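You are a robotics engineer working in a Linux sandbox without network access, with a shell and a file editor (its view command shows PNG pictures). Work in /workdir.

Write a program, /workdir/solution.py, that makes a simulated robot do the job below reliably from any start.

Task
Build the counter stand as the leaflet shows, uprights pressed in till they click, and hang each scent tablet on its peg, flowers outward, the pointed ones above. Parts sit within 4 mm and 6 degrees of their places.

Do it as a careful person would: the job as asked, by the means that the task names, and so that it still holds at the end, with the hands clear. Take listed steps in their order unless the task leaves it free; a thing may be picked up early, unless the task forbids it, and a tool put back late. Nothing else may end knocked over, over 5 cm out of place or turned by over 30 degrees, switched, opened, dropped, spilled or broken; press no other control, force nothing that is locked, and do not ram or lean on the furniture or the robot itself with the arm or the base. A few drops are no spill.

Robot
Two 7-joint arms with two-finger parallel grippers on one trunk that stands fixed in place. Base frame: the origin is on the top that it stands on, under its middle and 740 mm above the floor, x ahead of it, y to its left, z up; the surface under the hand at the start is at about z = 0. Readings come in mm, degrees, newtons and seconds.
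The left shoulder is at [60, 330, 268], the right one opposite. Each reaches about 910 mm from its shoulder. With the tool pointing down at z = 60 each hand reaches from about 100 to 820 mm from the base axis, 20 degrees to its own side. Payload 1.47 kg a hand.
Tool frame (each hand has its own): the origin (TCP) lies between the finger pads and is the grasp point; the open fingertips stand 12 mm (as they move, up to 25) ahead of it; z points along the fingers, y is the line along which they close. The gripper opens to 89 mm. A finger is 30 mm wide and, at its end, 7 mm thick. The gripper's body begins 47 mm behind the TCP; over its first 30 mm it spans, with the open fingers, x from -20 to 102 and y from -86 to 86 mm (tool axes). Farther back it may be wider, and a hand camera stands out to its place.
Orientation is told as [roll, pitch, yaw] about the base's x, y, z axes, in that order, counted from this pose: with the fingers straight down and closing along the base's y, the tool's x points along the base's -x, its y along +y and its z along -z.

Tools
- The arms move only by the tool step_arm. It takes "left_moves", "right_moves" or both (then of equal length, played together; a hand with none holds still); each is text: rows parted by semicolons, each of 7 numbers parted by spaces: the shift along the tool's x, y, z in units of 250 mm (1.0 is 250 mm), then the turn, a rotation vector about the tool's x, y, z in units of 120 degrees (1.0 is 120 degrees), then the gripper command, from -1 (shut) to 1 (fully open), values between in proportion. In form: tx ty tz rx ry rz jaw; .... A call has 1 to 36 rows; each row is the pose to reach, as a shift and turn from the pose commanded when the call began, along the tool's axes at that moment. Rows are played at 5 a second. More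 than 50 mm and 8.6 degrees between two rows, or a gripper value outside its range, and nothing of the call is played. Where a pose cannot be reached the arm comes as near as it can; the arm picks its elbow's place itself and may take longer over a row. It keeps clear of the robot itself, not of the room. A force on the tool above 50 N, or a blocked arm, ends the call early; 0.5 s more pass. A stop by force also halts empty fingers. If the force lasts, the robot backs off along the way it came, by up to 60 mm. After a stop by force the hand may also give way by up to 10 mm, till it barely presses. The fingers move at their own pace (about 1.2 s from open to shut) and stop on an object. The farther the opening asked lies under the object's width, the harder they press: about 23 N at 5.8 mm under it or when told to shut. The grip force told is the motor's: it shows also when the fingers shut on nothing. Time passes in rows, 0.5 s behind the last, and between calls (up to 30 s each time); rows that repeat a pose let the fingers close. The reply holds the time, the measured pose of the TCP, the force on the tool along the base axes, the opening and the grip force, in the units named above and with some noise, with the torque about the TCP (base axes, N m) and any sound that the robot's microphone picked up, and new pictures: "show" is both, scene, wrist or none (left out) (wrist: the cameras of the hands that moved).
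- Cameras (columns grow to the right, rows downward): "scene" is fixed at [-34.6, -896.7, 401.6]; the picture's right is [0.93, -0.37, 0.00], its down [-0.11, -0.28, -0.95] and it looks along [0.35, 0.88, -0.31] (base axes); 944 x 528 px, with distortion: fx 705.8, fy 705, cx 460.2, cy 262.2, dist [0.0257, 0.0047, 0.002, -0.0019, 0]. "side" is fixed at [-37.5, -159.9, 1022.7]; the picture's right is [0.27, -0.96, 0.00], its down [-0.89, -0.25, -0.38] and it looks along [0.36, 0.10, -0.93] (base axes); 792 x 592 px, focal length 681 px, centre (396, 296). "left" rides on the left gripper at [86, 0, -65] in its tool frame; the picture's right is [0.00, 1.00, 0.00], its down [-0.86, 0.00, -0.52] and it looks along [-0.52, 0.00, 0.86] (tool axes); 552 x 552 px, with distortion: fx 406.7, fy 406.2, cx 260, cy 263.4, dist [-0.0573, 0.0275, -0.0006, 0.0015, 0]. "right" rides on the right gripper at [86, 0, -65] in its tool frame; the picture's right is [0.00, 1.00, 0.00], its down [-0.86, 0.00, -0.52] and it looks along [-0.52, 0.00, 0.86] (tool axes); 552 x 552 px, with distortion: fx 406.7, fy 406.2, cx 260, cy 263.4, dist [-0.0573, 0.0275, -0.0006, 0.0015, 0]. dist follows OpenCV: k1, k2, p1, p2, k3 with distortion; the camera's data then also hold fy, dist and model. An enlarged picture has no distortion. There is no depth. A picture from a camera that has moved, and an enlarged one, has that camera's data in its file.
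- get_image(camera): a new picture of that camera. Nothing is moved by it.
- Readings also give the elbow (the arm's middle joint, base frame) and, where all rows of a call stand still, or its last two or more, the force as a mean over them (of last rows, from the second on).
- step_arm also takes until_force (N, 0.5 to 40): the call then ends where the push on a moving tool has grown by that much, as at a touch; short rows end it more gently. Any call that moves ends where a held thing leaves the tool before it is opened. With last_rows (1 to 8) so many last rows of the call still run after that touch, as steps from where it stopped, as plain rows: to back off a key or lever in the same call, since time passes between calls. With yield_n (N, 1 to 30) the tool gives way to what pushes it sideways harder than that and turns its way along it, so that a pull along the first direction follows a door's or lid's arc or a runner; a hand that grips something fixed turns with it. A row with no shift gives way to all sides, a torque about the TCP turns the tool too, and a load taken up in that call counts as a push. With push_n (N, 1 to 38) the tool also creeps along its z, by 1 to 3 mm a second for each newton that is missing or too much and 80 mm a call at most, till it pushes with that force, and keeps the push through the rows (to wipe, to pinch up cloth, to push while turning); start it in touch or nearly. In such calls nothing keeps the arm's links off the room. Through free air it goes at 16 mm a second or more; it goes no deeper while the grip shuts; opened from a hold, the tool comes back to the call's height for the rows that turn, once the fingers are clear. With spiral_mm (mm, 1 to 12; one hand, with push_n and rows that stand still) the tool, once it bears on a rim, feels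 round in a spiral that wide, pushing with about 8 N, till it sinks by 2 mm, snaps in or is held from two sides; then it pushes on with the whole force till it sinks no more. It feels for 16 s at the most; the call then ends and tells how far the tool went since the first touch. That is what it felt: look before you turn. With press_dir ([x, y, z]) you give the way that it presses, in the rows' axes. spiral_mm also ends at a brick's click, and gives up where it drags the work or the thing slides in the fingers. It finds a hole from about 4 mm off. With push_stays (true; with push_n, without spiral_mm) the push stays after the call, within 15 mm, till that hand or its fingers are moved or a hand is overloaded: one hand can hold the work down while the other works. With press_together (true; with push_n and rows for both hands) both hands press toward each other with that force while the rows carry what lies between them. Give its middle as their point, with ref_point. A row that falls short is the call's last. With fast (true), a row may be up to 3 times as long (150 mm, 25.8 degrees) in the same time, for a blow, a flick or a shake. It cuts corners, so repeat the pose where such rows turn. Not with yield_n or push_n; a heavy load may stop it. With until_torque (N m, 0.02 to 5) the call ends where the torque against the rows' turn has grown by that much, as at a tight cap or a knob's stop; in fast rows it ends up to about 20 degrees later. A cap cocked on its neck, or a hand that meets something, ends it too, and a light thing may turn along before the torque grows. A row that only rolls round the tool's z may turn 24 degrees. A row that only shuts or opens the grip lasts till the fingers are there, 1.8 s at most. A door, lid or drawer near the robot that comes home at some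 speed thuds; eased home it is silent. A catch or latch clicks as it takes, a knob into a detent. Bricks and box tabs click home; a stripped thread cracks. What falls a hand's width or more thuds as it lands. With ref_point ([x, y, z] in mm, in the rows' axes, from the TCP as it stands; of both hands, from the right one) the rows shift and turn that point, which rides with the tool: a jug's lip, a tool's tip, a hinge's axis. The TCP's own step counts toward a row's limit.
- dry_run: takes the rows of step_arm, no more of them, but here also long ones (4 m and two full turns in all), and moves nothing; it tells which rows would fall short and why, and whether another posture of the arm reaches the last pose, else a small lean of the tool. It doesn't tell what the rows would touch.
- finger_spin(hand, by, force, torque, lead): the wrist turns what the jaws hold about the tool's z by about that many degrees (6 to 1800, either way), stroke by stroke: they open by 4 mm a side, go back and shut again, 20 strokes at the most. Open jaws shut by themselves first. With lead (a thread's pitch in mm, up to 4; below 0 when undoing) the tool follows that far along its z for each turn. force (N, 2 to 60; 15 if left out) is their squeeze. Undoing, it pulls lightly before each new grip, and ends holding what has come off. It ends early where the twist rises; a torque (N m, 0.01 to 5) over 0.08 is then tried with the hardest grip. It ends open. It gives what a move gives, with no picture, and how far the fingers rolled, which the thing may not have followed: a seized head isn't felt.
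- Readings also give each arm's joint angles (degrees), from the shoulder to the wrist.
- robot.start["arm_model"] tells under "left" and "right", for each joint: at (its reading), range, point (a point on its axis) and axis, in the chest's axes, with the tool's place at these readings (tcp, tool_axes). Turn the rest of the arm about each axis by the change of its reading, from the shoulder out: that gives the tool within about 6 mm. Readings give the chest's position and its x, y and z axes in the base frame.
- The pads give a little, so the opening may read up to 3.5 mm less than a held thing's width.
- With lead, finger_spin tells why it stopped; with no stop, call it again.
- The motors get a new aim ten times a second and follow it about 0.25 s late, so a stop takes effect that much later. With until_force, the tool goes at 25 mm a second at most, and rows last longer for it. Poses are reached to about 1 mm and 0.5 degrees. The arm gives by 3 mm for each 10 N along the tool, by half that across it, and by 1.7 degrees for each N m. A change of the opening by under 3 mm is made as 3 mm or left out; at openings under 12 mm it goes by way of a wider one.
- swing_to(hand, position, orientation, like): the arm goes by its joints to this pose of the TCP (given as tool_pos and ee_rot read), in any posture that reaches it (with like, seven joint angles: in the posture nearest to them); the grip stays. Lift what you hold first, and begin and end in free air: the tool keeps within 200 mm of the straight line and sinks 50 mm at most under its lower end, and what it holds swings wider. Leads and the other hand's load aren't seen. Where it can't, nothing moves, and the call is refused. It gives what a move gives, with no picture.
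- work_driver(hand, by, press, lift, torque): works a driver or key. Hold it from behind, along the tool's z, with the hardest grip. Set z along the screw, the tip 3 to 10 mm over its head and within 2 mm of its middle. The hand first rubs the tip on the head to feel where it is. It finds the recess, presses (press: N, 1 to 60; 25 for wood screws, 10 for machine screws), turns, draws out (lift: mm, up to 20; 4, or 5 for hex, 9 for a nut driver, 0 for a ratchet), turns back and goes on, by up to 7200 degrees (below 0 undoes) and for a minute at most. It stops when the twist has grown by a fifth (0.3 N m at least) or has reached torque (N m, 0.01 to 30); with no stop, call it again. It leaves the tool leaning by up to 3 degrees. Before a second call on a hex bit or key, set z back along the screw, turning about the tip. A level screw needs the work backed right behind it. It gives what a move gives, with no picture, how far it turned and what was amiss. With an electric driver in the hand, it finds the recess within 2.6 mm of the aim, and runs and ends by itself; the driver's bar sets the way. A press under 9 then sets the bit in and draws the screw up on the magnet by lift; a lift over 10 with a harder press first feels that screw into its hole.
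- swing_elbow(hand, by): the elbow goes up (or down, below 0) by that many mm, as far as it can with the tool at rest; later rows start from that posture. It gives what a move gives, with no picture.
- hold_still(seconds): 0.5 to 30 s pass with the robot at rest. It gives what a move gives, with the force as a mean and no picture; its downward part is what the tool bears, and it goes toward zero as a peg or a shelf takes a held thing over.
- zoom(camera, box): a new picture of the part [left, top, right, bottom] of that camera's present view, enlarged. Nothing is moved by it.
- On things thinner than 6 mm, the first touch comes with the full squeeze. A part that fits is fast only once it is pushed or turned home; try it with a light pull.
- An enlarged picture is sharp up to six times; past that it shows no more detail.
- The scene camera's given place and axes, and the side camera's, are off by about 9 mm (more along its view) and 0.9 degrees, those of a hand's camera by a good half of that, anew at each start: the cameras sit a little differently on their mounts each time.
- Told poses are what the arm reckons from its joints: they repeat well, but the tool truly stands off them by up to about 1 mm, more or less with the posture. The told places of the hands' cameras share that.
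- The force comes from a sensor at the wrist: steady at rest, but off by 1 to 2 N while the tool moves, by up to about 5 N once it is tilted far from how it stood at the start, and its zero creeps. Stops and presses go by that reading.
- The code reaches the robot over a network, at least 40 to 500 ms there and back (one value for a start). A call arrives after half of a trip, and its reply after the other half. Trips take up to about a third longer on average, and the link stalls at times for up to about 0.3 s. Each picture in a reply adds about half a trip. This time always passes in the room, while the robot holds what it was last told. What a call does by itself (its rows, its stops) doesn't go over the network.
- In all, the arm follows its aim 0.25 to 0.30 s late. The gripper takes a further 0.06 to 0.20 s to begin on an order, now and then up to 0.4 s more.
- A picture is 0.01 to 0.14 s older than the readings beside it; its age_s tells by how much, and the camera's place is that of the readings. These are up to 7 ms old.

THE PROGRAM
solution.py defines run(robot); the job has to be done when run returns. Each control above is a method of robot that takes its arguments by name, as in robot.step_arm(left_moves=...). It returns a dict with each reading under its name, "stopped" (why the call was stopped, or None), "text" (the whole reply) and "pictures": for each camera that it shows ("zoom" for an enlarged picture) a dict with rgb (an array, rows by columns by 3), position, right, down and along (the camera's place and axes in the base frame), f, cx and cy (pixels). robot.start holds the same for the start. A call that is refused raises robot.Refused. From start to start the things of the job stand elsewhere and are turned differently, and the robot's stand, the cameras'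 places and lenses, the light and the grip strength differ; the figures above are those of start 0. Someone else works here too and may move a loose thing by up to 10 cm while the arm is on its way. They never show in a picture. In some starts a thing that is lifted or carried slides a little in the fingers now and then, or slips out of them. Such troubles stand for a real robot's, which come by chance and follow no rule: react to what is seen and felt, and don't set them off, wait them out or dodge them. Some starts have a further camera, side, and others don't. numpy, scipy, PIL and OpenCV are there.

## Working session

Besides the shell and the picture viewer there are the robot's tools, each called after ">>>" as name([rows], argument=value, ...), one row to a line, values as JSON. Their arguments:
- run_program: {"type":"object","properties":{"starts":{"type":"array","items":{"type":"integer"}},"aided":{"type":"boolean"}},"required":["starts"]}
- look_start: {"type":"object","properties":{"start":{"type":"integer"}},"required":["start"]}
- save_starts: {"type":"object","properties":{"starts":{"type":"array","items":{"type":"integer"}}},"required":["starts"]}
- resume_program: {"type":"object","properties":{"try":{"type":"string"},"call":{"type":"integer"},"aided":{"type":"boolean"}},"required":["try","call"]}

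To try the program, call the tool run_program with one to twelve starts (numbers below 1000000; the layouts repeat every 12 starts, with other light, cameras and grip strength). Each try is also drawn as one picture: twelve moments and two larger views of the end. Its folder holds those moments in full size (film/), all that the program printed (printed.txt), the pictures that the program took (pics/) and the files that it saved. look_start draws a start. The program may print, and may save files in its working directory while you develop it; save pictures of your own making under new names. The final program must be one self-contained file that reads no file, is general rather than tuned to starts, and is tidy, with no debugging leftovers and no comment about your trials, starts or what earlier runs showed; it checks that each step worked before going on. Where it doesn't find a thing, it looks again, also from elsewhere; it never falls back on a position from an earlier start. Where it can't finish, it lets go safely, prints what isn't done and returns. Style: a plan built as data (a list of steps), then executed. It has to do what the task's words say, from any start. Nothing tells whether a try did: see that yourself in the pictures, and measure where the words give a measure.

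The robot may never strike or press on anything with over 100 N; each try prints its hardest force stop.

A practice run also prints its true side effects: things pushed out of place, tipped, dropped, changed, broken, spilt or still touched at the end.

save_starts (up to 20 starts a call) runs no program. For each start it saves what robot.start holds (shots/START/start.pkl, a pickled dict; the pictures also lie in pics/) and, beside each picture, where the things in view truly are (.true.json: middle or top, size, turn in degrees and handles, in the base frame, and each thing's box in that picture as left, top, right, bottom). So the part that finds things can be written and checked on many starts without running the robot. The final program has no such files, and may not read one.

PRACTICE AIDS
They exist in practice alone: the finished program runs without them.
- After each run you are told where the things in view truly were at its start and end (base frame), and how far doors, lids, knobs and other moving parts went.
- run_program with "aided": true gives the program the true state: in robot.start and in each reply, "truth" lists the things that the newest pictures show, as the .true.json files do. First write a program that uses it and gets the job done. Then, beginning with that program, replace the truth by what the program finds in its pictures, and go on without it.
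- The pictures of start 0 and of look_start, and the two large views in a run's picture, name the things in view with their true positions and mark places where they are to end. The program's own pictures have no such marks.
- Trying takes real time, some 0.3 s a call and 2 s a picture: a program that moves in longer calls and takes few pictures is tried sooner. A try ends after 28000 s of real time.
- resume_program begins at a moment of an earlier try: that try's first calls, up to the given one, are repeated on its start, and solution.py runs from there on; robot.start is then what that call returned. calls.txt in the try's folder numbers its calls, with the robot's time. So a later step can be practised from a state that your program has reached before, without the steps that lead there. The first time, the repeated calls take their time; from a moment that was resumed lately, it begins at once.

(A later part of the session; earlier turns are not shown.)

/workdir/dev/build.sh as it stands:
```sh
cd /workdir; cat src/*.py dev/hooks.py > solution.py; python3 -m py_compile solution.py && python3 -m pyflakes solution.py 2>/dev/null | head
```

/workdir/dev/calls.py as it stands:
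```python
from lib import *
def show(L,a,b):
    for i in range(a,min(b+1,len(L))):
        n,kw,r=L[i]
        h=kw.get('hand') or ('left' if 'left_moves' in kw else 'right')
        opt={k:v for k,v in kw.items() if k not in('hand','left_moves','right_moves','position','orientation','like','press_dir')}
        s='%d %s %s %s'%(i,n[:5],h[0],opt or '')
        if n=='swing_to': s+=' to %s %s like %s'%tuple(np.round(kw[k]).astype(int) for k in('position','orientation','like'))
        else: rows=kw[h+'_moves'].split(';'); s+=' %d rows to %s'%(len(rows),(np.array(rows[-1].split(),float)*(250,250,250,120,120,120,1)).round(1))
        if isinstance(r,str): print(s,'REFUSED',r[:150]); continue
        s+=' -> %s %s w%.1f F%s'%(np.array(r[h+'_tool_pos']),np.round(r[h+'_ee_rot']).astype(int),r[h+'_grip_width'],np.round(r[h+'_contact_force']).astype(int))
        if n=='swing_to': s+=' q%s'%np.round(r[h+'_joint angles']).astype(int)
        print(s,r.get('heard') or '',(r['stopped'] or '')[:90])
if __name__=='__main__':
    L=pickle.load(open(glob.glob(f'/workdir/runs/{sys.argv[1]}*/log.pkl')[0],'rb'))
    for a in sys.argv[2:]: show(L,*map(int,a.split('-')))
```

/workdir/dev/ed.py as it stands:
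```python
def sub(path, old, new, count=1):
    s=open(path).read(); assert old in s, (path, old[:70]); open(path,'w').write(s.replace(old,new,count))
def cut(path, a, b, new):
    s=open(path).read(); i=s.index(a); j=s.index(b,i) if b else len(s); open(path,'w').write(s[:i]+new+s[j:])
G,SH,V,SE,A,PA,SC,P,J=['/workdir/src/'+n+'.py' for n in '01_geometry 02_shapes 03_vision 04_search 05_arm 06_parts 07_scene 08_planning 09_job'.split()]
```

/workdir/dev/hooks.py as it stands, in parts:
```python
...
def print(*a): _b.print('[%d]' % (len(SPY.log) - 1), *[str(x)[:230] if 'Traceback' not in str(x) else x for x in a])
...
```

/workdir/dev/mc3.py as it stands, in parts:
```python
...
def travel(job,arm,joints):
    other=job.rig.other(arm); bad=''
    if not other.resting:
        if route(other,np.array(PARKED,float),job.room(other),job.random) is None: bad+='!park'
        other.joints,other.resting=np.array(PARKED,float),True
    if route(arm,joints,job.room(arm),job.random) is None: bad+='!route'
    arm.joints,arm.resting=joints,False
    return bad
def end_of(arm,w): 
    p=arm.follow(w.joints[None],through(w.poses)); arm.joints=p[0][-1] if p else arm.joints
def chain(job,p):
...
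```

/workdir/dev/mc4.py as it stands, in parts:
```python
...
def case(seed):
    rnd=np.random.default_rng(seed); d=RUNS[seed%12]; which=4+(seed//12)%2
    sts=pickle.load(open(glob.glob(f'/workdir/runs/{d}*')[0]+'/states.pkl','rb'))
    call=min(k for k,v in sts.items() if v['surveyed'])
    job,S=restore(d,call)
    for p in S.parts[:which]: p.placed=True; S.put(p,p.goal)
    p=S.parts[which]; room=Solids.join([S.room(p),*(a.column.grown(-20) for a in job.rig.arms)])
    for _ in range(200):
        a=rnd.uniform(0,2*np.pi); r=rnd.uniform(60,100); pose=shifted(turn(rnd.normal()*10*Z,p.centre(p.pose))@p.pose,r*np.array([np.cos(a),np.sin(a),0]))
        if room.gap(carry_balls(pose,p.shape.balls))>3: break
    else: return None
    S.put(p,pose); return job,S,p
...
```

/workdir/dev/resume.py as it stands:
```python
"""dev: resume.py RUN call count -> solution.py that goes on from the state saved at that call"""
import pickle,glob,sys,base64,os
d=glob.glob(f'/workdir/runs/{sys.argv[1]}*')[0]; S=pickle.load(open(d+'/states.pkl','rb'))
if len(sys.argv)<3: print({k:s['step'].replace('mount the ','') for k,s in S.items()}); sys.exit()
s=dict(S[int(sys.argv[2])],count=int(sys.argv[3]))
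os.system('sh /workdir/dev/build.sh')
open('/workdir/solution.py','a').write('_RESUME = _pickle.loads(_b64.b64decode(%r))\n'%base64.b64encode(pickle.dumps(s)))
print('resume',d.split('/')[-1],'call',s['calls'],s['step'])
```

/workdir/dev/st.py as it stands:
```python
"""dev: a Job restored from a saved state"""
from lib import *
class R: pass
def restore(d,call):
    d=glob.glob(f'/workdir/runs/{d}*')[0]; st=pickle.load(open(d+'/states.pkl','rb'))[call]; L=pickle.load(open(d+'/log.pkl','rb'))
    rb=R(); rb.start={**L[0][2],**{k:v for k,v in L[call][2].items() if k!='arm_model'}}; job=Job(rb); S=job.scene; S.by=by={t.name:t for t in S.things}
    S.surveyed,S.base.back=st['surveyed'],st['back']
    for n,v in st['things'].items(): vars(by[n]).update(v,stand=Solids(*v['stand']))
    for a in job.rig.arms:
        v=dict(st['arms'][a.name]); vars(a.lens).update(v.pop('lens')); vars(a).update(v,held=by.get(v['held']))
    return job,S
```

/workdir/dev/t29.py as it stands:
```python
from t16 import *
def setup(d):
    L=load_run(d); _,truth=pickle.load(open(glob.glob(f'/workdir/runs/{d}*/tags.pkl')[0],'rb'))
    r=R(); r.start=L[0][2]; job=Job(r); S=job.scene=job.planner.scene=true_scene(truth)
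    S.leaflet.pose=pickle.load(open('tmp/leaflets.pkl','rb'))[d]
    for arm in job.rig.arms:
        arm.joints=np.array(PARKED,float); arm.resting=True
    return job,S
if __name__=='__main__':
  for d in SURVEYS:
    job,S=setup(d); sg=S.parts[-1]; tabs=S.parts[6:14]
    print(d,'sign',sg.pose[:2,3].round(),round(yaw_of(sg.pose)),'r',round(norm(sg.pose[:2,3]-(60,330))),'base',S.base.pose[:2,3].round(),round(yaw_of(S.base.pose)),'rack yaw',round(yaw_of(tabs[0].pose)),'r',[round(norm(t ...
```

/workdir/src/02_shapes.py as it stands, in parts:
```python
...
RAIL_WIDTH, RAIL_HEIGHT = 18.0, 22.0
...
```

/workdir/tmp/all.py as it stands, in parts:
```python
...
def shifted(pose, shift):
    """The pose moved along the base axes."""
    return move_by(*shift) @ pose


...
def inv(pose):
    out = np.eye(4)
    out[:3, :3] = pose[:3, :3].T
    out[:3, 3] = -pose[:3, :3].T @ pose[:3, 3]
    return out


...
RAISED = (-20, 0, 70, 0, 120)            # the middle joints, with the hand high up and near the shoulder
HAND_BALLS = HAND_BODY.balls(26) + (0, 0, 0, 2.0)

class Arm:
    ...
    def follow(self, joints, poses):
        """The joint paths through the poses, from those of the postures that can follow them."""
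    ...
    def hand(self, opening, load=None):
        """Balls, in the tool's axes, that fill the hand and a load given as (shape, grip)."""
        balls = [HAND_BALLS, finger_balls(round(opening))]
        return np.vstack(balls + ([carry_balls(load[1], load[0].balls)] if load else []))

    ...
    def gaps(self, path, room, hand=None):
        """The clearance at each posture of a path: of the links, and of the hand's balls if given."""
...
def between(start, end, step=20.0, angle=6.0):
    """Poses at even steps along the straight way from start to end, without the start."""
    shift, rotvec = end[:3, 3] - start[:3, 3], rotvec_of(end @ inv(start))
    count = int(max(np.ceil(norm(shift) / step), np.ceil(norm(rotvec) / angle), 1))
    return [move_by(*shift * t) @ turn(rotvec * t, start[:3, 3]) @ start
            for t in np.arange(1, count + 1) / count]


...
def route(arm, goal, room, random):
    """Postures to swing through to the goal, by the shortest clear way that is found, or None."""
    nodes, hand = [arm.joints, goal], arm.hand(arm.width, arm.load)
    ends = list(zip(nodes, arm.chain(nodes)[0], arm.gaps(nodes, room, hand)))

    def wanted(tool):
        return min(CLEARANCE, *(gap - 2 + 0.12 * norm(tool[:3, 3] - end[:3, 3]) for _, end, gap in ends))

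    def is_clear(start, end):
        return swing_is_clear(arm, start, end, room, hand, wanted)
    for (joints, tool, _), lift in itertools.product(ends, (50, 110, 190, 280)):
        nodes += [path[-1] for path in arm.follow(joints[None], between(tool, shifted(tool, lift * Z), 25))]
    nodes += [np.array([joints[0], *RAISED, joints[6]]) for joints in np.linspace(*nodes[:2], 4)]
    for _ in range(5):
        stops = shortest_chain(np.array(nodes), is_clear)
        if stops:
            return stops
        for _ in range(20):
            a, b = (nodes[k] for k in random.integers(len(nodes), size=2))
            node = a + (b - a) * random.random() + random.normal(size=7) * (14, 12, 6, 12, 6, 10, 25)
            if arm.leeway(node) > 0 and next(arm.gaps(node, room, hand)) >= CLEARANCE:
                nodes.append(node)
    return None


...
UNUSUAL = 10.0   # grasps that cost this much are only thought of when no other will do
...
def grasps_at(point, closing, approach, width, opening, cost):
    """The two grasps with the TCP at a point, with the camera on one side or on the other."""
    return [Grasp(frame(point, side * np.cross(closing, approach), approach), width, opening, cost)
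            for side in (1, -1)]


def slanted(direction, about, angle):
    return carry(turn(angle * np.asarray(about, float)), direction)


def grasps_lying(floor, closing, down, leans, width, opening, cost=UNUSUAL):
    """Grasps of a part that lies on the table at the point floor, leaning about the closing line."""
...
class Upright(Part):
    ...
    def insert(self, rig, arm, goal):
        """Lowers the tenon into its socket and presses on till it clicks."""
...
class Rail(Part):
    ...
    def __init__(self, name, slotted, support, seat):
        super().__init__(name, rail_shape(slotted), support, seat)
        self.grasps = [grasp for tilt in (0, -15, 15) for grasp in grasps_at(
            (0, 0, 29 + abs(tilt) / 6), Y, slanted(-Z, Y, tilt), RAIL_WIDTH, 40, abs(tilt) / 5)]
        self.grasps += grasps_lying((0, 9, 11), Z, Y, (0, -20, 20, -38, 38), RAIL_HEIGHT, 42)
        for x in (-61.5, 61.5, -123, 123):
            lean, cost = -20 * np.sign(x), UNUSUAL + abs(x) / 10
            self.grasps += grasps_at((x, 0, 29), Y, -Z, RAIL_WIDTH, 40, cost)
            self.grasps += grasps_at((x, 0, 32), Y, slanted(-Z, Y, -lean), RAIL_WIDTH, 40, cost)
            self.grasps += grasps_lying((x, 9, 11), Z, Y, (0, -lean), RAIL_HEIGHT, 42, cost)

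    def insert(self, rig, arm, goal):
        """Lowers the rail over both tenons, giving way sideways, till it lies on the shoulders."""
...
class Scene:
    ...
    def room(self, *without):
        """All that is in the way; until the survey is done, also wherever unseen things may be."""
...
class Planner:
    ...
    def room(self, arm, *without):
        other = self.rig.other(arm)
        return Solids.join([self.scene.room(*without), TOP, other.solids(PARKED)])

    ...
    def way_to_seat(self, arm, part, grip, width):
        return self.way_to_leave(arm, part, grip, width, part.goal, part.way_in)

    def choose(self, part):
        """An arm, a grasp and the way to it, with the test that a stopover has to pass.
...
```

```bash
cd /workdir; export OMP_NUM_THREADS=1; python - <<'E'
import sys; sys.path.insert(0,'dev')
from ed import *
sub(A,'''    for (joints, tool, _), lift in itertools.product(ends, (50, 110, 190, 280)):
        nodes += [path[-1] for path in arm.follow(joints[None], between(tool, shifted(tool, lift * Z), 25))]''',
'''    for (joints, tool, _), shift in itertools.product(ends, ESCAPES):
        nodes += [path[-1] for path in arm.follow(joints[None], between(tool, shifted(tool, shift), 25))]''')
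sub(A,'''HAND_BALLS = ''','''ESCAPES = (50 * Z, 110 * Z, 190 * Z, 280 * Z, 70 * X + 15 * Z)   # shifts that may lead into free air
HAND_BALLS = ''')
sub(PA,'''            self.grasps += grasps_at((x, 0, 29), Y, -Z, RAIL_WIDTH, 40, cost)
            self.grasps += grasps_at((x, 0, 32), Y, slanted(-Z, Y, -lean), RAIL_WIDTH, 40, cost)
            self.grasps += grasps_lying((x, 9, 11), Z, Y, (0, -lean), RAIL_HEIGHT, 42, cost)
''','''            self.grasps += grasps_at((x, 0, 29), Y, -Z, RAIL_WIDTH, 27, cost)
            self.grasps += grasps_at((x, 0, 32), Y, slanted(-Z, Y, -lean), RAIL_WIDTH, 27, cost)
            self.grasps += grasps_lying((x, 9, 11), Z, Y, (0, -lean), RAIL_HEIGHT, 42, cost)
        for side in (-1, 1):
            self.grasps += grasps_at((145 * side, 0, 31), Y, slanted(-Z, Y, 45 * side), RAIL_WIDTH, 27, 3 * UNUSUAL)
''')
E
grep -n "def fingertip" -A6 src/02_shapes.py; grep -n "def rail_shape" -A22 src/02_shapes.py; python dev/t82.py 71 112 127 167
```

```text
162:def fingertip(width):
163-    """How far the fingertips stand ahead of the TCP at this opening."""
164-    return np.sqrt(55 ** 2 - (width / 2 - 9) ** 2) - 29.7
165-
166-
167-def finger_solids(width):
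168-    tip, solids = fingertip(width), []
--
180:def fingertips_shape():
181-    """The outline of the fully open fingertips as the hand's camera sees it, in the tool's axes."""
182-    shape = Shape([], "white", (0, 0, 0))
183-    for side in (-1, 1):
184-        pad, back = 44.4 * side, 51.7 * side
185-        for a, b, seen, unseen in (((-12, pad, 9.9), (10, pad, 9.9), -side * Y, Z),
186-                                   ((-14.7, pad, -6), (-14.7, pad, 7), -side * Y, -X),
118:def rail_shape(slotted):
119-    shape = slab_shape(300, RAIL_WIDTH, RAIL_HEIGHT, 2, "brown" if slotted else "wood")
120-    for x in (-SOCKET_X, SOCKET_X):
121-        shape.opening(circle(4.5, x), RAIL_HEIGHT).opening(circle(4.5, x), 0, turn(180 * X))
122-    for x in PEG_XS:
123-        shape.lathe([(2.5, 9), (2.5, 29.3), (3.4, 31), (3.3, 32.6), (1.7, PEG_TIP - 0.3), (0, PEG_TIP)],
124-                    move_by(x, 0, PEG_Z) @ FACING_FRONT, tinted=False, facets=16)
125-        peg = Solids.rod((x, -9, PEG_Z), (x, 3 - PEG_TIP, PEG_Z), 3)
126-        shape.solids = Solids.join([shape.solids, peg])
127-    return shape.opening(oblong(123.2, 8.6), RAIL_HEIGHT) if slotted else shape
128-
129-
130-@functools.cache
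131-def tablet_shape(pointed, colour):
132-    top = ([(21, 39), (3, 62), (-3, 62), (-21, 39)] if pointed
133-           else circle(21, 0, 41, 0, 180, 13))
134-    shoulder = 10 if pointed else 16
135-    solids = [Solids.box((-21, -5, 0), (21, 5, 41 if pointed else 47)),
136-              Solids.box((-shoulder, -5, 39), (shoulder, 5, 53 if pointed else 55)),
137-              Solids.box((-5, -5, 50), (5, 5, 61))]
138-    shape = Shape(solids, colour, (0, 0, TABLET_HEIGHT / 2))
139-    shape.prism(np.vstack([[(-21, 0), (21, 0)], top]), -5, 5, FACING_FRONT)
140-    shape.opening(circle(7.5, 0, EYELET_Z), 5.2, FACING_FRONT)
71 load gap 19.4 [34.4, 40.0, 40.0]
   left 16 gap 3.7 post 9 way True;   left 17 gap 3.7 post 9 way True;   left 18 gap 3.8 post 9 way True;   left 19 gap 3.8 post 9 way True;   left 24 gap 3.4 post 9 way True;   left 25 gap 3.4 post 9 way True;   left 26 gap 3.4 post 9 way True;   left 27 gap 3.4 post 9 way True;   left 32 gap 3.8 post 9 way True;   left 33 gap 3.8 post 9 way True;   left 34 gap 3.9 post 9 way True;   left 35 gap 3.9 post 9 way True;   left 40 gap 3.2 post 9 way True;   left 41 gap 3.2 post 9 way True;   left 42 gap 3.3 post 9 way False;   left 43 gap 3.3 post 9 way False;   left 49 gap 4.3 post 9 way True;   right 16 gap 3.7 post 9 way True;   right 17 gap 3.7 post 9 way True;   right 18 gap 3.8 post 9 way True;   right 19 gap 3.8 post 9 way True;   right 24 gap 3.4 post 9 way True;   right 25 gap 3.4 post 9 way True;   right 26 gap 3.4 post 9 way True;   right 27 gap 3.4 post 9 way True;   right 32 gap 3.8 post 9 way True;   right 33 gap 3.8 post 9 way True;   right 34 gap 3.9 post 9 way True;   right 35 gap 3.9 post 9 way True;   right 40 gap 3.2 post 9 way True;   right 41 gap 3.2 post 9 way True;   right 42 gap 3.3 post 9 way True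;   right 43 gap 3.3 post 9 way True;
112 load gap 4.4 [4.4, 4.4, 4.4]

127 load gap 7.4 [15.8, 37.6, 40.0]
   left 16 gap 2.3 post 1 way True;   left 17 gap 2.3 post 1 way True;   left 18 gap 2.5 post 1 way True;   left 19 gap 2.5 post 1 way True;   left 32 gap 3.5 post 3 way True;   left 33 gap 3.5 post 3 way True;   left 34 gap 3.4 post 4 way True;   left 35 gap 3.7 post 4 way True;   right 16 gap 2.3 post 1 way True;   right 17 gap 2.3 post 1 way True;   right 18 gap 2.5 post 1 way True;   right 19 gap 2.5 post 1 way True;   right 32 gap 3.5 post 9 way True;   right 33 gap 3.5 post 7 way True;   right 34 gap 3.4 post 9 way True;   right 35 gap 3.7 post 6 way True;
167 load gap 12.2 [28.1, 40.0, 40.0]
   left 34 gap 0.7 post 9 way False;   left 35 gap 0.7 post 9 way False;   left 40 gap 0.2 post 9 way False;   left 41 gap 0.2 post 9 way False;   left 42 gap 0.5 post 9 way False;   left 43 gap 0.5 post 9 way False;   left 49 gap 3.6 post 9 way True;   right 34 gap 0.7 post 9 way False;   right 35 gap 0.7 post 9 way False;   right 40 gap 0.2 post 9 way False;   right 41 gap 0.2 post 9 way False;   right 42 gap 0.5 post 9 way False;   right 43 gap 0.5 post 9 way False;
```

```bash
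cd /workdir; export OMP_NUM_THREADS=1; sed -i 's/r=rnd.uniform(60,100); pose=shifted(turn(rnd.normal()\*10\*Z/r=rnd.uniform(35,100); pose=shifted(turn(rnd.normal()*3*Z/; s/>3: break/>8: break/' dev/mc4.py; (timeout 540 python dev/mc4.py 0 180 > tmp/m1.txt 2>&1 & timeout 540 python dev/mc4.py 180 180 > tmp/m2.txt 2>&1; wait); cat tmp/m1.txt tmp/m2.txt | wc -l; cat tmp/m1.txt tmp/m2.txt | grep -E "NO|LOOP|!|Err|Trace" | head -40; cat tmp/m1.txt tmp/m2.txt | awk '{print $3}' | sed 's/^[lr]//' | sort | uniq -c | sort -rn | head -30 | tr '\n' ';'; python dev/resume.py 025_start156 145 2
```

```text
360
84 slott r0!route 1s 530 9 -86
145 plain l27!route 2s 91 23 -79
169 plain l17!route 2s 93 23 -83
    151 0;    143 1;     18 16;      9 24;      8 2;      6 5;      6 17;      5 25;      4 27;      2 4;      2 18;      1 49;      1 34;      1 32;      1 27!route;      1 17!route;      1 0!route;resume 025_start156 call 145 mount the plain rail
```

```bash
cd /workdir; export OMP_NUM_THREADS=1; cat > dev/t84.py <<'E'
from mc4 import *
from mc3 import travel,end_of
for seed in (84,145,169):
    job,S,p=case(seed); pl=job.planner
    arm,g,w,suits=pl.choose(p); arm.width=g.opening; travel(job,arm,w.joints); end_of(arm,w)
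    p.pose=None; arm.held,arm.grip,arm.width=p,inv(g.tool),g.width
    s=pl.way_to_seat(arm,p,arm.grip,g.width); room=job.room(arm); hand=arm.hand(arm.width,arm.load)
    tool=arm.chain(arm.joints)[0][0]
    print(seed,tool[:3,3],arm.joints,'gap',list(arm.gaps([arm.joints,s.joints],room,hand)))
    for sh in ESCAPES:
        P=arm.follow(arm.joints[None],between(tool,shifted(tool,sh),10)); print('  ',sh,P and np.round(list(arm.gaps(P[0],room,hand))[:8],1))
    print([route(arm,s.joints,room,job.random) is not None for _ in range(5)])
E
python dev/t84.py
```

```text
84 [529.9    8.66  88.61] [ 35.78  29.75  -0.   100.3   -0.06  49.93 -58.62] gap [4.34581409638616, 40.0]
   [ 0.  0. 50.] [-0.8 -5.8 -9.  -9.  -9. ]
   [  0.   0. 110.] [-0.8 -5.8 -9.  -9.  -9.  -9.  -9.  -9. ]
   [  0.   0. 190.] [-0.5 -5.3 -9.  -9.  -9.  -9.  -9.  -9. ]
   [  0.   0. 280.] [-0.8 -5.8 -9.  -9.  -9.  -9.  -9.  -9. ]
   [70.  0. 15.] [ 7.3  7.   9.1 13.7  7.2 -1.5 -9.  -9. ]
[False, False, False, False, False]
145 [103.11 -37.47  91.81] [ 82.52   8.36   0.08 129.19   1.37  62.46   2.95] gap [6.507269429538244, 40.0]
   [ 0.  0. 50.] [ 3.7 -6.3 -9.  -6.7  3.3]
   [  0.   0. 110.] [ 3.7 -6.3 -9.  -6.7  3.3 11.2 11.2 11.3]
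   [  0.   0. 190.] [ 3.7 -6.3 -9.  -6.7  3.3 11.2 11.2 11.3]
   [  0.   0. 280.] [ 3.7 -6.3 -9.  -6.7  3.3 11.2 11.2 11.3]
   [70.  0. 15.] [13.1 16.  18.8 15.1 11.3  7.4  3.6 -0.1]
[False, False, False, False, False]
169 [85.76 83.81 88.86] [ 84.05 -32.07  -0.01 171.2   -0.11  40.91   0.76] gap [12.014498138177643, 40.0]
   [ 0.  0. 50.] [ 3.7 -6.3 -9.  -6.7  3.3]
   [  0.   0. 110.] [ 3.7 -6.3 -9.  -6.7  3.3 13.3 18.7 18.7]
   [  0.   0. 190.] [ 3.7 -6.3 -9.  -6.7  3.3 13.3 18.7 18.7]
   [  0.   0. 280.] [ 3.7 -6.3 -9.  -6.7  3.3 13.3 18.7 18.7]
   [70.  0. 15.] [12.9 15.4 20.5 27.1 34.6 34.3 25.7 17.1]
[False, False, False, False, False]
```

```bash
cd /workdir; export OMP_NUM_THREADS=1; python - <<'E'
import sys; sys.path.insert(0,'dev')
from ed import *
sub(A,'''ESCAPES = (50 * Z, 110 * Z, 190 * Z, 280 * Z, 70 * X + 15 * Z)   # shifts that may lead into free air''',
'''ESCAPES = (50 * Z, 110 * Z, 190 * Z, 280 * Z, 35 * X, 35 * X + 150 * Z)   # shifts toward free air''')
E
python dev/t84.py | grep -E "True|False"; python dev/resume.py 025_start156 145 2
```

```text
[False, False, False, True, True]
[True, True, True, True, True]
[True, True, True, True, True]
resume 025_start156 call 145 mount the plain rail
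```

>>> resume_program(try="025_start156", call=145, aided=true)

```text
start 156: the program ran to its end; ended at 487 s after 54 calls; force stops 0; side effects: none; picture: runs/026_start156/film.png
truly, at the start (base frame, mm): marble stand base middle [354.0, -73.0, 12.0], turned -87.0 degrees; plain peg rail middle [145.0, -10.0, 11.0], turned -81.0 degrees; arched scent tablet middle [266.0, -389.0, 37.0], turned -99.0 degrees; arched scent tablet middle [171.0, -306.0, 37.0], turned -99.0 degrees; arched scent tablet middle [329.0, -330.0, 37.0], turned -99.0 degrees; arched scent tablet middle [212.0, -381.0, 37.0], turned -99.0 degrees; slotted peg rail middle [527.0, 98.0, 11.0], turned -78.0 degrees; pointed scent tablet middle [160.0, -373.0, 37.0], turned -99.0 degrees; pointed scent tablet middle [318.0, -398.0, 37.0], turned -99.0 degrees; pointed scent tablet middle [223.0, -314.0, 37.0], turned -99.0 degrees; pointed scent tablet middle [276.0, -322.0, 37.0], turned -99.0 degrees; header sign middle [214.0, 229.0, 31.0], turned -112.0 degrees; short upright middle [341.0, 262.0, 65.0], turned -93.0 degrees; short upright middle [338.0, 206.0, 65.0], turned -93.0 degrees; tall upright middle [391.0, 259.0, 107.0], turned -93.0 degrees; tall upright middle [388.0, 203.0, 107.0], turned -93.0 degrees
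truly, at the end (base frame, mm): marble stand base middle [354.0, -73.0, 12.0], turned -87.0 degrees; plain peg rail middle [330.0, -75.0, 113.0], turned -87.0 degrees; arched scent tablet middle [266.0, -389.0, 37.0], turned -99.0 degrees; arched scent tablet middle [171.0, -306.0, 37.0], turned -99.0 degrees; arched scent tablet middle [329.0, -330.0, 37.0], turned -99.0 degrees; arched scent tablet middle [212.0, -381.0, 37.0], turned -99.0 degrees; slotted peg rail middle [384.0, -72.0, 197.0], turned -87.0 degrees; pointed scent tablet middle [160.0, -373.0, 37.0], turned -99.0 degrees; pointed scent tablet middle [318.0, -398.0, 37.0], turned -99.0 degrees; pointed scent tablet middle [223.0, -314.0, 37.0], turned -99.0 degrees; pointed scent tablet middle [276.0, -322.0, 37.0], turned -99.0 degrees; header sign middle [214.0, 229.0, 31.0], turned -112.0 degrees; short upright middle [336.0, 64.0, 65.0], turned -163.0 degrees; short upright middle [349.0, -211.0, 65.0], turned 176.0 degrees; tall upright middle [403.0, -209.0, 107.0], turned -139.0 degrees; tall upright middle [390.0, 67.0, 107.0], turned -54.0 degrees
[54] The stand is built and the tablets are hung.
[54] robot time 487.1 cpu 13
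```

```bash
cd /workdir; export OMP_NUM_THREADS=1; sh dev/build.sh; cat dev/t75.py; python dev/calls.py 025_start152 318-334; cat dev/hooks.py
```

```text
# along-peg offsets of the tablets: when let go, and after
from lib import *
rows=[]
for d in sorted(glob.glob('runs/02[0345]_*')):
    L=pickle.load(open(d+'/log.pkl','rb')); rec=pickle.load(open(d+'/rec.pkl','rb'))
    for i,(n,kw,r) in enumerate(L):
        if kw.get('until_force')!=2 or i+3 not in rec: continue
        j=max(k for k in rec if k<i); q=rec[j]; h=q['arm']; T=L[j][2]['truth']; p0=np.array(L[j][2][h+'_tool_pos']); p1=np.array(r[h+'_tool_pos'])
        up='pointed' in q['held']; peg=(('purple','green','pink','yellow') if up else ('pink','yellow','blue','green')).index(q['held'].split()[0])
        t=min((t for t in T if 'tablet' in t['name']),key=lambda t:norm(np.array(t['centre'])-p0))
        T2=L[i+3][2]['truth']; t2=min((t for t in T2 if 'tablet' in t['name']),key=lambda t:norm(np.array(t['centre'])-p1))
        B=[t for t in T2 if 'base' in t['name']]
        if not B: continue
        base=placed(*B[0]['centre'][:2],0,yaw_of(q['things']['base'][0]))
        want=np.array((PEG_XS[peg],(42 if up else -12)-18,(186 if up else 102)+8.5-3-49+31))
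        c=carry(inv(base),np.array(t['centre'])+p1-p0)-want; c2=carry(inv(base),t2['centre'])-want
        tool=tool_pose(p1,r[h+'_ee_rot']); a=(inv(base)@tool)[:3,2]
        rows.append((int(d[5:8]),int(d[-3:]),i,up,peg,h=='left',*c,*c2,np.degrees(np.arctan2(a[1],-a[2])),bool(r['stopped'])))
R=np.array(rows,float); pickle.dump(R,open('tmp/t75.pkl','wb'))
for b in np.unique(R[:,0]):
  for up in (0,1):
    s=R[(R[:,0]==b)&(R[:,3]==up)]
    print(b,'up',up,len(s),'held dy %.2f+-%.2f dz %.2f | after dy %.2f+-%.2f | change %.2f+-%.2f'%(s[:,7].mean(),s[:,7].std(),s[:,8].mean(),s[:,10].mean(),s[:,10].std(),(s[:,10]-s[:,7]).mean(),(s[:,10]-s[:,7]).std()))
np.set_printoptions(precision=1); print(R[np.abs(R[:,10])>2.6])
318 step_ l {'until_force': 25} 7 rows to [ -8.9   0.  -33.8   0.    0.    0.   -1. ] -> [ 304.3 -182.6   82.6] [  0 -15 -17] w42.0 F[0 0 0]  
319 step_ l  5 rows to [ -28.     0.1 -106.4    0.     0.     0.    -1. ] -> [ 302.2 -181.9  191.9] [  0 -15 -17] w42.0 F[ 0  0 -1]  
320 swing l  to [327  45 297] [  0 -15  -4] like [  53  -25    0  133  -13   63 -126] -> [327.2  44.6 297. ] [  0 -15  -4] w42.0 F[ 0  0 -1] q[  53  -25    0  133  -13   63 -126]  
321 step_ l {'show': 'wrist'} 1 rows to [ 0.  0.  0.  0.  0.  0. -1.] -> [327.2  44.6 296.9] [  0 -15  -4] w42.0 F[ 0  0 -1]  
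322 step_ l  5 rows to [ 29.1  -0.5 106.9  -0.2   0.1  -0.   -1. ] -> [326.7  44.6 186.6] [  0 -15  -4] w42.0 F[0 0 0]  
323 step_ l {'until_force': 8.0} 4 rows to [-14.5   0.    3.9   0.    0.    0.   -1. ] -> [341.6  43.2 186. ] [  0 -15  -4] w42.0 F[-1  0  0]  
324 step_ l {'show': 'wrist'} 1 rows to [ 0.  0.  0.  0.  0.  0. -1.] -> [341.2  43.1 185.9] [  0 -15  -4] w42.0 F[0 0 0]  
325 step_ l {'until_force': 8.0} 1 rows to [ 3.4  0.7 -1.9  0.  -0.1  0.3 -1. ] -> [337.6  44.1 186.7] [  0 -15  -4] w42.0 F[0 0 0]  
326 step_ l {'until_force': 8.0} 1 rows to [-0.1  0.  -0.5  0.   0.   0.  -1. ] -> [337.7  44.1 188. ] [  0 -15  -4] w42.0 F[ 0  0 -1]  
327 step_ l {'until_force': 3.5} 14 rows to [-26.1   0.    7.    0.    0.    0.   -1. ] -> [365.   42.2 188. ] [  0 -15  -4] w42.0 F[0 0 0]  
328 step_ l {'until_force': 2} 4 rows to [ 0.7 -0.   2.7  0.   0.   0.  -1. ] -> [364.7  42.4 185.5] [  0 -15  -4] w42.0 F[0 0 0]  
329 step_ l  2 rows to [0.  0.  0.  0.  0.  0.  0.1] -> [364.8  42.3 185.3] [  0 -15  -4] w48.0 F[0 1 0]  
330 step_ l  12 rows to [ -28.4    0.1 -158.    -0.    -0.     0.     0.1] -> [350.5  42.4 344.9] [  0 -15  -4] w48.0 F[0 0 0]  
331 step_ l {'show': 'wrist'} 1 rows to [0.  0.  0.  0.  0.  0.  0.1] -> [350.7  42.5 344.7] [  0 -15  -4] w48.0 F[0 0 0]  
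332 step_ l  2 rows to [0.  0.  0.  0.  0.  0.  0.2] -> [350.7  42.5 344.7] [  0 -15  -4] w53.1 F[0 0 0]  
333 swing l  to [351  44 344] [ -1 -16  -4] like [  50  -23    0  125  -11   68 -131] -> [350.4  43.8 343.5] [ -1 -15  -5] w53.1 F[0 0 0] q[  51  -23   -1  124  -12   68 -131]  
334 step_ l {'show': 'wrist'} 1 rows to [0.  0.  0.  0.  0.  0.  0.2] -> [350.4  43.9 343.6] [ -1 -15  -5] w53.1 F[0 0 0]  


# ---- development only: logs every call
import pickle as _pickle, time as _time, traceback as _tb, builtins as _b, sys as _sys, base64 as _b64
np.set_printoptions(suppress=True, precision=1, linewidth=220)
_RESUME = None
class _Spy:
    def __init__(s, robot):
        s._r = robot; s.start = robot.start; s.Refused = robot.Refused; s.log = []; s.last = robot.start; s.rec = {}; s.states = {}
        s.log.append(('start', {}, s._slim(robot.start)))
    def _slim(s, r):
        r = dict(r); r['pictures'] = {k: dict(p, rgb=cv2.imencode('.png', np.asarray(p['rgb'], np.uint8))[1]) for k, p in r.get('pictures', {}).items() if k not in ('scene', 'side')}
        return r
    def __getattr__(s, name):
        def call(**kw):
            try: r = getattr(s._r, name)(**kw)
            except s.Refused as e:
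                s.log.append((name, kw, str(e))); raise
            s.log.append((name, kw, s._slim(r))); s.last = {**s.last, **r}
            if name == 'swing_to':
                d = np.array(r[kw['hand'] + '_joint angles']) - kw['like']
                if np.abs(d).max() > 15: print('   swing off', np.array(kw['like']), d)
            return r
        return call
def print(*a): _b.print('[%d]' % (len(SPY.log) - 1), *[str(x)[:230] if 'Traceback' not in str(x) else x for x in a])
_look, _recover, _carry_out, _init, _plan, _run = Rig.look, Job.recover, Job.carry_out, Job.__init__, build_plan, run
def _spy_look(rig, arm, **kw):
    v = _look(rig, arm, **kw); S = JOB.scene; f = _sys._getframe(1)
    SPY.rec[len(SPY.log) - 1] = dict(arm=arm.name, width=arm.width, error=arm.lens.error.copy(), table=arm.lens.table, held=arm.held and arm.held.name, grip=arm.grip,
        things={t.name: (t.pose, t.placed) for t in S.things}, surveyed=S.surveyed, caller=f.f_code.co_name, tool=arm.tool, part=getattr(f.f_locals.get('part'), 'name', None))
    return v
def _state(job):
    S = job.scene
    return copy.deepcopy(dict(step=STEP, surveyed=S.surveyed, back=S.base.back, 
        start={k: v for k, v in SPY.start.items() if k in ('arm_model', 'chest axes', 'chest position')},
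        calls=sum(not isinstance(r, str) for _, _, r in SPY.log) - 1,
        things={t.name: dict({k: v for k, v in vars(t).items() if k in ('pose', 'placed', 'secure', 'home', 'last_seen')}, stand=(t.stand.poses, t.stand.halves, t.stand.radii)) for t in S.things},
        arms={a.name: dict({k: getattr(a, k) for k in ('aim', 'opening', 'grip', 'pinch', 'way_out', 'resting')}, held=a.held and a.held.name, lens=vars(a.lens)) for a in job.rig.arms}))
def _spy_recover(job):
    SPY.states[len(SPY.log) - 1] = _state(job); return _recover(job)
def _spy_carry_out(job, step):
    global STEP
    STEP = step.title; return _carry_out(job, step)
def _spy_init(job, robot):
    global JOB
    JOB = job
    if _RESUME: robot.start = {**_RESUME['start'], **robot.start}
    _init(job, robot)
    if _RESUME:
        R, S = _RESUME, job.scene; by = {t.name: t for t in S.things}
        S.surveyed, S.base.back = R['surveyed'], R['back']
        for n, p in R.get('last_seen', {}).items(): by[n].last_seen = move_by(*p - by[n].shape.centre)
        for n, d in R['things'].items(): vars(by[n]).update(d, stand=Solids(*d['stand']))
        for a in job.rig.arms:
            d = dict(R['arms'][a.name]); vars(a.lens).update(d.pop('lens')); vars(a).update(d, held=by.get(d['held']))
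def build_plan(job):
    steps = _plan(job)
    if _RESUME:
        k = [s.title for s in steps].index(_RESUME['step']); steps = steps[k:k + _RESUME['count']]
    return steps
Rig.look, Job.recover, Job.carry_out, Job.__init__ = _spy_look, _spy_recover, _spy_carry_out, _spy_init
def run(robot):
    global SPY
    SPY = _Spy(robot); t = _time.process_time()
    try: _run(SPY)
    except Exception: print(_tb.format_exc())
    print('robot time', SPY.last['time_s'], 'cpu', round(_time.process_time() - t))
    for name, what in (('log', SPY.log), ('rec', SPY.rec), ('states', SPY.states)): _pickle.dump(what, open(name + '.pkl', 'wb'))
```

```bash
cd /workdir; cat src/03_vision.py
```

```text
# ---------------------------------------------------------------- pictures

ORIENTATIONS = 8
EDGE_NOISE, EDGE_BIAS = 2.0, 1.0   # in pixels

# Each colour as lit and as shaded, and how far it may stray: the logarithms of red over
# green, green over blue and brightness, all relative to the wooden top.
COLOURS = {
    "wood": ((-0.01, -0.06, 0.3), (0.05, 0.06, -0.4), 0.07),
    "white": ((-0.19, -0.36, 0.65), (-0.17, -0.32, 0.05), 0.08),
    "brown": ((0.05, -0.18, -0.65), (0.2, 0.08, -1.25), 0.11),
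    "forest": ((-0.38, -0.3, -0.3), (-0.17, -0.06, -0.8), 0.11),
    "yellow": ((-0.12, 0.42, 0.3), (0.0, 0.72, -0.6), 0.15),
    "green": ((-0.56, 0.06, 0.15), (-0.34, 0.18, -0.7), 0.13),
    "blue": ((-0.62, -0.61, 0.25), (-0.36, -0.49, -0.5), 0.12),
    "purple": ((0.0, -0.77, 0.3), (0.04, -0.65, -0.5), 0.12),
    "pink": ((0.29, -0.51, 0.3), (0.34, -0.35, -0.6), 0.13),
}


class Lens:
    """What has been learnt about one hand's camera: its mounting error and its colours."""

    def __init__(self):
        self.error = np.zeros(6)
        self.table = None


class View:
    """One picture with its camera, and what blocks its sight: the fingers, and the solids given."""

    def __init__(self, picture, lens, width, blinds=Solids()):
        self.lens = lens
        self.focal = np.array([picture["f"], picture.get("fy", picture["f"])], float)
        self.middle = np.array([picture["cx"], picture["cy"]], float)
        self.dist = np.array(picture.get("dist", np.zeros(5)), float)
        self.told = frame(picture["position"], picture["right"], picture["along"])
        self.tool = self.told @ inv(CAMERA_MOUNT)
        self.blinds = Solids.join([finger_solids(width).at(self.tool), blinds])
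        self.smooth = cv2.GaussianBlur(np.ascontiguousarray(picture["rgb"], np.float32), (0, 0), 0.8)
        self.size = np.array(self.smooth.shape[1::-1])
        self.noise = max(float(np.percentile(self.gradient()[1], 35)), 0.003)
        self.cache = {}

    def camera(self, error=None):
        error = self.lens.error if error is None else error
        return self.told @ move_by(*error[:3]) @ turn(error[3:])

    @property
    def eye(self):
        return self.camera()[:3, 3]

    def project(self, points, error=None):
        q = carry(inv(self.camera(error)), points)
        depth = np.maximum(q[..., 2], 1.0)
        x, y = np.clip(q[..., 0] / depth, -1.5, 1.5), np.clip(q[..., 1] / depth, -1.5, 1.5)
        k1, k2, p1, p2, k3 = self.dist
        r2 = x * x + y * y
        gain = 1 + r2 * (k1 + r2 * (k2 + r2 * k3))
        bent = np.stack([x * gain + 2 * p1 * x * y + p2 * (r2 + 2 * x * x),
                         y * gain + p1 * (r2 + 2 * y * y) + 2 * p2 * x * y], -1)
        return bent * self.focal + self.middle

    def inside(self, pixels, border=3):
        return ((pixels >= border) & (pixels <= self.size - 1 - border)).all(-1)

    def sample(self, image, pixels):
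        pixels = pixels.astype(np.float32)
        return cv2.remap(image, pixels[..., 0], pixels[..., 1], cv2.INTER_LINEAR,
                         borderMode=cv2.BORDER_REPLICATE)

    def cached(self, key, make):
        if key not in self.cache:
            self.cache[key] = make()
        return self.cache[key]

    def gradient(self):
        """The colour gradient's direction, and its strength relative to brightness."""
        gx, gy = (cv2.Sobel(self.smooth, cv2.CV_32F, *order) / 8 for order in ((1, 0), (0, 1)))
        xx, yy, xy = (gx * gx).sum(-1), (gy * gy).sum(-1), (gx * gy).sum(-1)
        strength = np.sqrt((xx + yy + np.hypot(xx - yy, 2 * xy)) / 2)
        return np.arctan2(2 * xy, xx - yy) / 2, strength / (self.smooth.mean(-1) + 60)

    def edge_distances(self):
        """For faint and for clear edges of each orientation, the distance to the nearest one."""
        def make():
            angle, strength = self.gradient()
            grid = np.dstack(np.meshgrid(*map(np.arange, self.size)))
            across = np.dstack([np.cos(angle), np.sin(angle)])
            ridge = ((strength >= self.sample(strength, grid + across))
                     & (strength >= self.sample(strength, grid - across)))
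            maps = np.empty((2, ORIENTATIONS, *strength.shape), np.uint8)
            for k in range(ORIENTATIONS):
                aligned = ridge & (np.abs(np.cos(angle - k * np.pi / ORIENTATIONS)) > 0.94)
                for level, floor in enumerate((3 * self.noise, 3 * self.noise + 0.025)):
                    blank = (~(aligned & (strength > floor))).astype(np.uint8)
                    maps[level, k] = np.minimum(4 * cv2.distanceTransform(blank, cv2.DIST_L2, 3), 255)
            return maps
        return self.cached("distances", make)

    def likeness(self, colour):
        """How much each pixel looks like this colour, from 0 to 1."""
        def make():
            log = np.log((self.smooth + 4) / (self.lens.table + 4))
            mix = np.array([[1, 0, 1 / 3], [-1, 1, 1 / 3], [0, -1, 1 / 3]]) * (1, 1, 0.25)
            tones, strays = log @ mix.astype(np.float32), {}
            for name, (lit, shaded, tolerance) in COLOURS.items():
                lit, shaded = (np.float32((1, 1, 0.25)) * np.float32(end) for end in (lit, shaded))
                along = np.clip((tones - lit) @ (shaded - lit) / norm(shaded - lit) ** 2, 0, 1)
                off = tones - lit - along[..., None] * (shaded - lit)
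                strays[name] = np.sqrt(np.einsum("ijk,ijk->ij", off, off)) / tolerance
            least = np.min(list(strays.values()), 0)
            return {name: np.uint8(255 * ramp(stray, 1.9, 0.9) * ramp(stray - least, 0.5, 0))
                    for name, stray in strays.items()}
        return self.cached("likeness", make)[colour] / np.float32(255)

    def unmasked(self):
        """1 where the picture shows the room, 0 where its sight is blocked."""
        def make():
            grid = np.dstack(np.meshgrid(*(np.arange(2, size, 4) for size in self.size)))
            rays = np.c_[((grid - self.middle) / self.focal).reshape(-1, 2), np.ones(grid.size // 2)]
            hidden = self.blinds.hides(carry(self.camera(), 600 * rays), self.eye, margin=2)
            return cv2.resize(np.float32(~hidden.reshape(grid.shape[:2])), self.size.tolist())
        return self.cached("unmasked", make)


def table_colour(views):
    """The wooden top's colour in these views: the middle one of their warm pixels."""
    pixels = np.vstack([view.smooth[:340:5, ::5].reshape(-1, 3) for view in views])
    warmth = np.log((pixels[:, 0] + 4) / (pixels[:, 2] + 4))
    usual = np.percentile(warmth, 65)
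    return np.median(pixels[np.abs(warmth - usual) < 0.1], 0)


# ---------------------------------------------------------------- fitting a shape to pictures

@dataclass
class Edges:
    """The points of a shape's edges that one view shows."""
    view: View
    local: np.ndarray
    pixels: np.ndarray
    normals: np.ndarray
    outline: np.ndarray
    tinted: np.ndarray
    scale: float
    share: float


def visible_edges(shape, pose, view, others, most=320):
    eye = view.eye
    points, tangents, first, second = shape.vectors.transpose(1, 0, 2)
    toward = unit(carry(inv(pose), eye) - points)
    a, b = np.einsum("ij,ij->i", first, toward), np.einsum("ij,ij->i", second, toward)
    rim = (a > 0) != (b > 0)
    keep = np.select([shape.kinds == Shape.SHARP, shape.kinds == Shape.SMOOTH],
                     [(a > 0) | (b > 0), rim], a > 0.3)
    index = np.flatnonzero(keep)
    index = index[~shape.solids.hides(points[index], carry(inv(pose), eye), 0.7, -0.7)]
    whole = max(len(index), 1)
    index = index[view.inside(view.project(carry(pose, points[index])), 5)]
    world = carry(pose, points[index])
    index = index[~(others.hides(world, eye, margin=0.4) | view.blinds.hides(world, eye, margin=0.8))]
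    share = len(index) / whole
    pixels = view.project(carry(pose, points[index]))
    along = view.project(carry(pose, points[index] + 0.2 * tangents[index])) - pixels
    normals = unit(along[:, ::-1] * (1, -1))
    outward = np.where((shape.kinds[index] == Shape.MARK)[:, None], second[index], first[index] + second[index])
    out = view.project(carry(pose, points[index] + 0.2 * outward)) - pixels
    normals *= np.where(np.einsum("ij,ij->i", out, normals) < 0, -1, 1)[:, None]
    scale = view.focal[0] / norm(carry(pose, shape.centre) - eye)
    some = np.flatnonzero(np.linalg.norm(along, axis=1) > 0.04 * scale)
    cells = np.c_[pixels[some] // 2.5, np.round(normals[some] * 1.5)]
    some = some[np.sort(np.unique(cells, axis=0, return_index=True)[1])]
    if len(some) > most:
        some = some[np.linspace(0, len(some) - 1, most).astype(int)]
    index = index[some]
    outline = rim[index] | (shape.kinds[index] == Shape.MARK)
    tinted = shape.tinted[index] & (shape.kinds[index] != Shape.MARK) & rim[index]
    return Edges(view, points[index], pixels[some], normals[some], outline, tinted, scale, share)


def find_edges(edges, reach):
    """For each point, how far out along its normal the picture's edge lies, and how clear it is."""
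    view, step = edges.view, 0.5
    offsets = np.arange(-reach - 1.5, reach + 1.6, step)
    lines = edges.pixels[:, None] + offsets[:, None] * edges.normals[:, None]
    along = edges.normals[:, None, ::-1] * (1, -1)
    profile = sum(view.sample(view.smooth, lines + k * along) for k in (-1, 0, 1)) / 3
    slope = np.linalg.norm(profile[:, 2:] - profile[:, :-2], axis=-1) / (2 * step)
    slope = (slope[:, :-2] + 2 * slope[:, 1:-1] + slope[:, 2:]) / 4
    before, here, after = slope[:, :-2], slope[:, 1:-1], slope[:, 2:]
    offsets = offsets[3:-3]
    strength = here / (profile[:, 3:-3].mean(-1) + 60)
    clear = ramp(strength, 1.5 * view.noise, 4 * view.noise + 0.008)
    merit = ((here >= before) & (here > after)) * np.sqrt(here) * np.exp(-(offsets / reach) ** 2)
    rows, best = np.arange(len(here)), merit.argmax(1)
    a, b, c = before[rows, best], here[rows, best], after[rows, best]
    offset = offsets[best] + step * np.clip((a - c) / np.minimum(2 * (a - 2 * b + c), -1e-6), -0.5, 0.5)
    return offset, clear[rows, best] * (merit[rows, best] > 0)


@dataclass
class Fit:
    """A fitted pose; score is the share of the outline that the pictures confirm."""
    pose: np.ndarray
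    score: float = 0.0
    tint: float = 0.0
    share: float = 0.0
    matches: list = field(default_factory=list)

    @property
    def quality(self):
        return self.score * float(ramp(self.tint, 0.1, 0.45))

    @property
    def trust(self):
        """The quality for a search, which one view alone can easily mislead."""
        return self.quality - 0.22 * (len(self.matches) < 2)


class Fitter:
    """Moves a shape from a guessed pose till its edges lie on those in the pictures.

    spread tells how far the guess may be off: three shifts and three turns, along
    and about the axes of pivot (by default the base axes, at the shape's centre).
    """

    def __init__(self, shape, guess, views, spread, others=Solids(), pivot=None):
        self.shape, self.guess, self.views, self.others = shape, guess, views, others
        self.spread = np.array(spread, float)
        self.pivot = move_by(*carry(guess, shape.centre)) if pivot is None else pivot

    def pose(self, x):
        return self.pivot @ move_by(*x[:3]) @ turn(x[3:]) @ inv(self.pivot) @ self.guess

    def linearised(self, x, most):
        """Each view's edges at x, with the pixels' derivatives by the six parameters."""
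        poses = [self.pose(x + 0.05 * step) for step in np.eye(6)]
        for view in self.views:
            edges = visible_edges(self.shape, self.pose(x), view, self.others, most)
            if len(edges.pixels) >= 8:
                moved = np.stack([view.project(carry(p, edges.local)) for p in poses], -1)
                yield edges, (moved - edges.pixels[..., None]) / 0.05

    def search(self, x):
        """A random search that narrows, round by round, about its best guesses."""
        random = np.random.default_rng(0)
        best, width = x[None], self.spread
        for round_ in range(6):
            seen = list(self.linearised(best[0], 140))
            if not seen:
                break
            count = 2500 if round_ == 0 else 700
            tries = best[random.integers(len(best), size=count)] + random.normal(size=(count, 6)) * width
            tries = np.vstack([best, np.clip(tries, -3 * self.spread, 3 * self.spread)])
            merit = sum(self.merit(edges, slopes, tries - best[0], width) for edges, slopes in seen)
            merit = merit / sum(len(edges.pixels) for edges, _ in seen)
            merit -= 0.004 * ((tries / np.maximum(self.spread, 1e-6)) ** 2).sum(1)
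            best, width = tries[np.argsort(-merit)[:24 if round_ < 3 else 6]], width * 0.45
        return best[0]

    def merit(self, edges, slopes, steps, width):
        view = edges.view
        wander = np.median(np.linalg.norm(slopes * width, axis=(1, 2)))
        blur = float(np.clip(0.25 * wander, 1.0, 12.0))
        pixels = edges.pixels + (steps @ slopes.reshape(-1, 6).T).reshape(len(steps), -1, 2)

        def flat(p):
            p = np.clip(p + 0.5, 0, view.size - 1).astype(np.int32)
            return p[..., 1] * view.size[0] + p[..., 0]
        angle = np.arctan2(edges.normals[:, 1], edges.normals[:, 0])
        bins = np.round(angle * ORIENTATIONS / np.pi).astype(int) % ORIENTATIONS
        index = flat(pixels) + bins * view.size.prod()
        falloff = np.exp(-0.5 * (np.arange(256) / 4 / blur) ** 2).astype(np.float32)
        faint, clear = view.edge_distances().reshape(2, -1)
        merit = (0.4 * falloff[faint[index]] + 0.6 * falloff[clear[index]]) @ np.where(edges.outline, 1, 0.6)
        if self.shape.colour != "wood":
            likeness = view.likeness(self.shape.colour).ravel()
            step = edges.normals[edges.tinted] * max(1.5 * edges.scale, blur, 2.0)
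            rim = pixels[:, edges.tinted]
            merit += 0.6 * (likeness[flat(rim - step)] - 0.6 * likeness[flat(rim + step)]).sum(1)
        return merit

    def refine(self, x):
        """Least squares on the edges found nearby; a seventh unknown lets the outline swell."""
        prior = np.diag(1 / np.maximum([*self.spread, EDGE_BIAS], 1e-3) ** 2)
        for reach in (4.0, 3.0, 2.0, 2.0):
            matches, rows = [], []
            for edges, slopes in self.linearised(x, 320):
                matches.append((edges, *find_edges(edges, reach)))
                rows.append(np.c_[np.einsum("pk,pkj->pj", edges.normals, slopes), edges.outline])
            if not matches:
                return Fit(self.pose(x))
            rows, (outline, offsets, clear) = np.vstack(rows), map(np.concatenate, zip(
                *((edges.outline, offset, clear) for edges, offset, clear in matches)))
            weights, step = clear * np.where(outline, 1, 0.5) / EDGE_NOISE ** 2, np.zeros(7)
            for _ in range(5):
                robust = weights / (1 + ((offsets - rows @ step) / (0.3 * reach)) ** 2) ** 2
                step = np.linalg.solve(rows.T @ (rows * robust[:, None]) + prior,
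                                       rows.T @ (robust * offsets) - prior[:, :6] @ x)
            x = x + step[:6]
        close = ramp(np.abs(offsets - rows @ step), 1.8, 0.8)
        seen, counts = [edges for edges, _, _ in matches], np.where(outline, 1, 0.15)
        return Fit(self.pose(x), float((clear * close) @ counts / max(counts.sum(), 12)),
                   self.tint(seen), max(edges.share for edges in seen), matches)

    def tint(self, seen):
        """How well the colour just inside the outline agrees with the shape's."""
        values = [edges.view.sample(edges.view.likeness(self.shape.colour),
                                    (edges.pixels - edges.normals * max(2 * edges.scale, 2))[None])[0]
                  [edges.tinted] for edges in seen]
        return float(np.concatenate([*values, np.full(4, 0.4)]).mean())

    def run(self):
        return self.refine(self.search(np.zeros(6)))


def fit(shape, guess, views, spread, others=Solids(), pivot=None):
    return Fitter(shape, guess, views, spread, others, pivot).run()


UNCALIBRATED = (8, 8, 8, 0.5, 0.5, 2)


def fingertips_in(views):
    """The fit of the open fingertips, which alone stay sharp in the views' median."""
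    view = copy.copy(views[0])
    view.smooth, view.blinds, view.cache = np.median([view.smooth for view in views], 0), Solids(), {}
    return fit(fingertips_shape(), view.tool, [view], (2, 2, 2, 0, 0, 0))


def calibrate(lens, shape, pose, views, others):
    """Finds a camera's mounting error, and the shape's pose, from views of it from several sides.

    The fingertips, whose place is known, tell the camera's shift from its turn.
    """
    for spread in (UNCALIBRATED, (2, 2, 2, 0.3, 0.3, 0.4), (1, 1, 1, 0.2, 0.2, 0.2)):
        fits = [fit(shape, pose, [view], spread, others) for view in views]
        matches = [match for found in fits if found.score > 0.6 for match in found.matches]
        if len(matches) < 3:
            return None
        fingers = fingertips_in(views)
        own = fingers.matches if fingers.score > 0.75 and spread is not UNCALIBRATED else []

        def moved(x):
            return move_by(*x[6:9]) @ turn(x[9] * Z, pose[:3, 3]) @ pose

        def misses(x, at, edges, offset, clear):
            pixels = edges.view.project(carry(at, edges.local), x[:6])
            return clear * (np.einsum("ij,ij->i", pixels - edges.pixels, edges.normals) - offset)

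        def residuals(x):
            return np.concatenate([x[:6] / (3.5, 3.5, 8, 0.3, 0.3, 0.3), [moved(x)[2, 3] / (0.5 if own else 0.01)],
                                   *(misses(x, moved(x), *match) for match in matches),
                                   *(np.tile(misses(x, views[0].tool, *match), 20) for match in own)])
        x = np.r_[lens.error, np.zeros(4)]
        for loss in ("linear", "cauchy"):
            x = least_squares(residuals, x, loss=loss).x
        lens.error, pose = x[:6], moved(x)
    return pose
```

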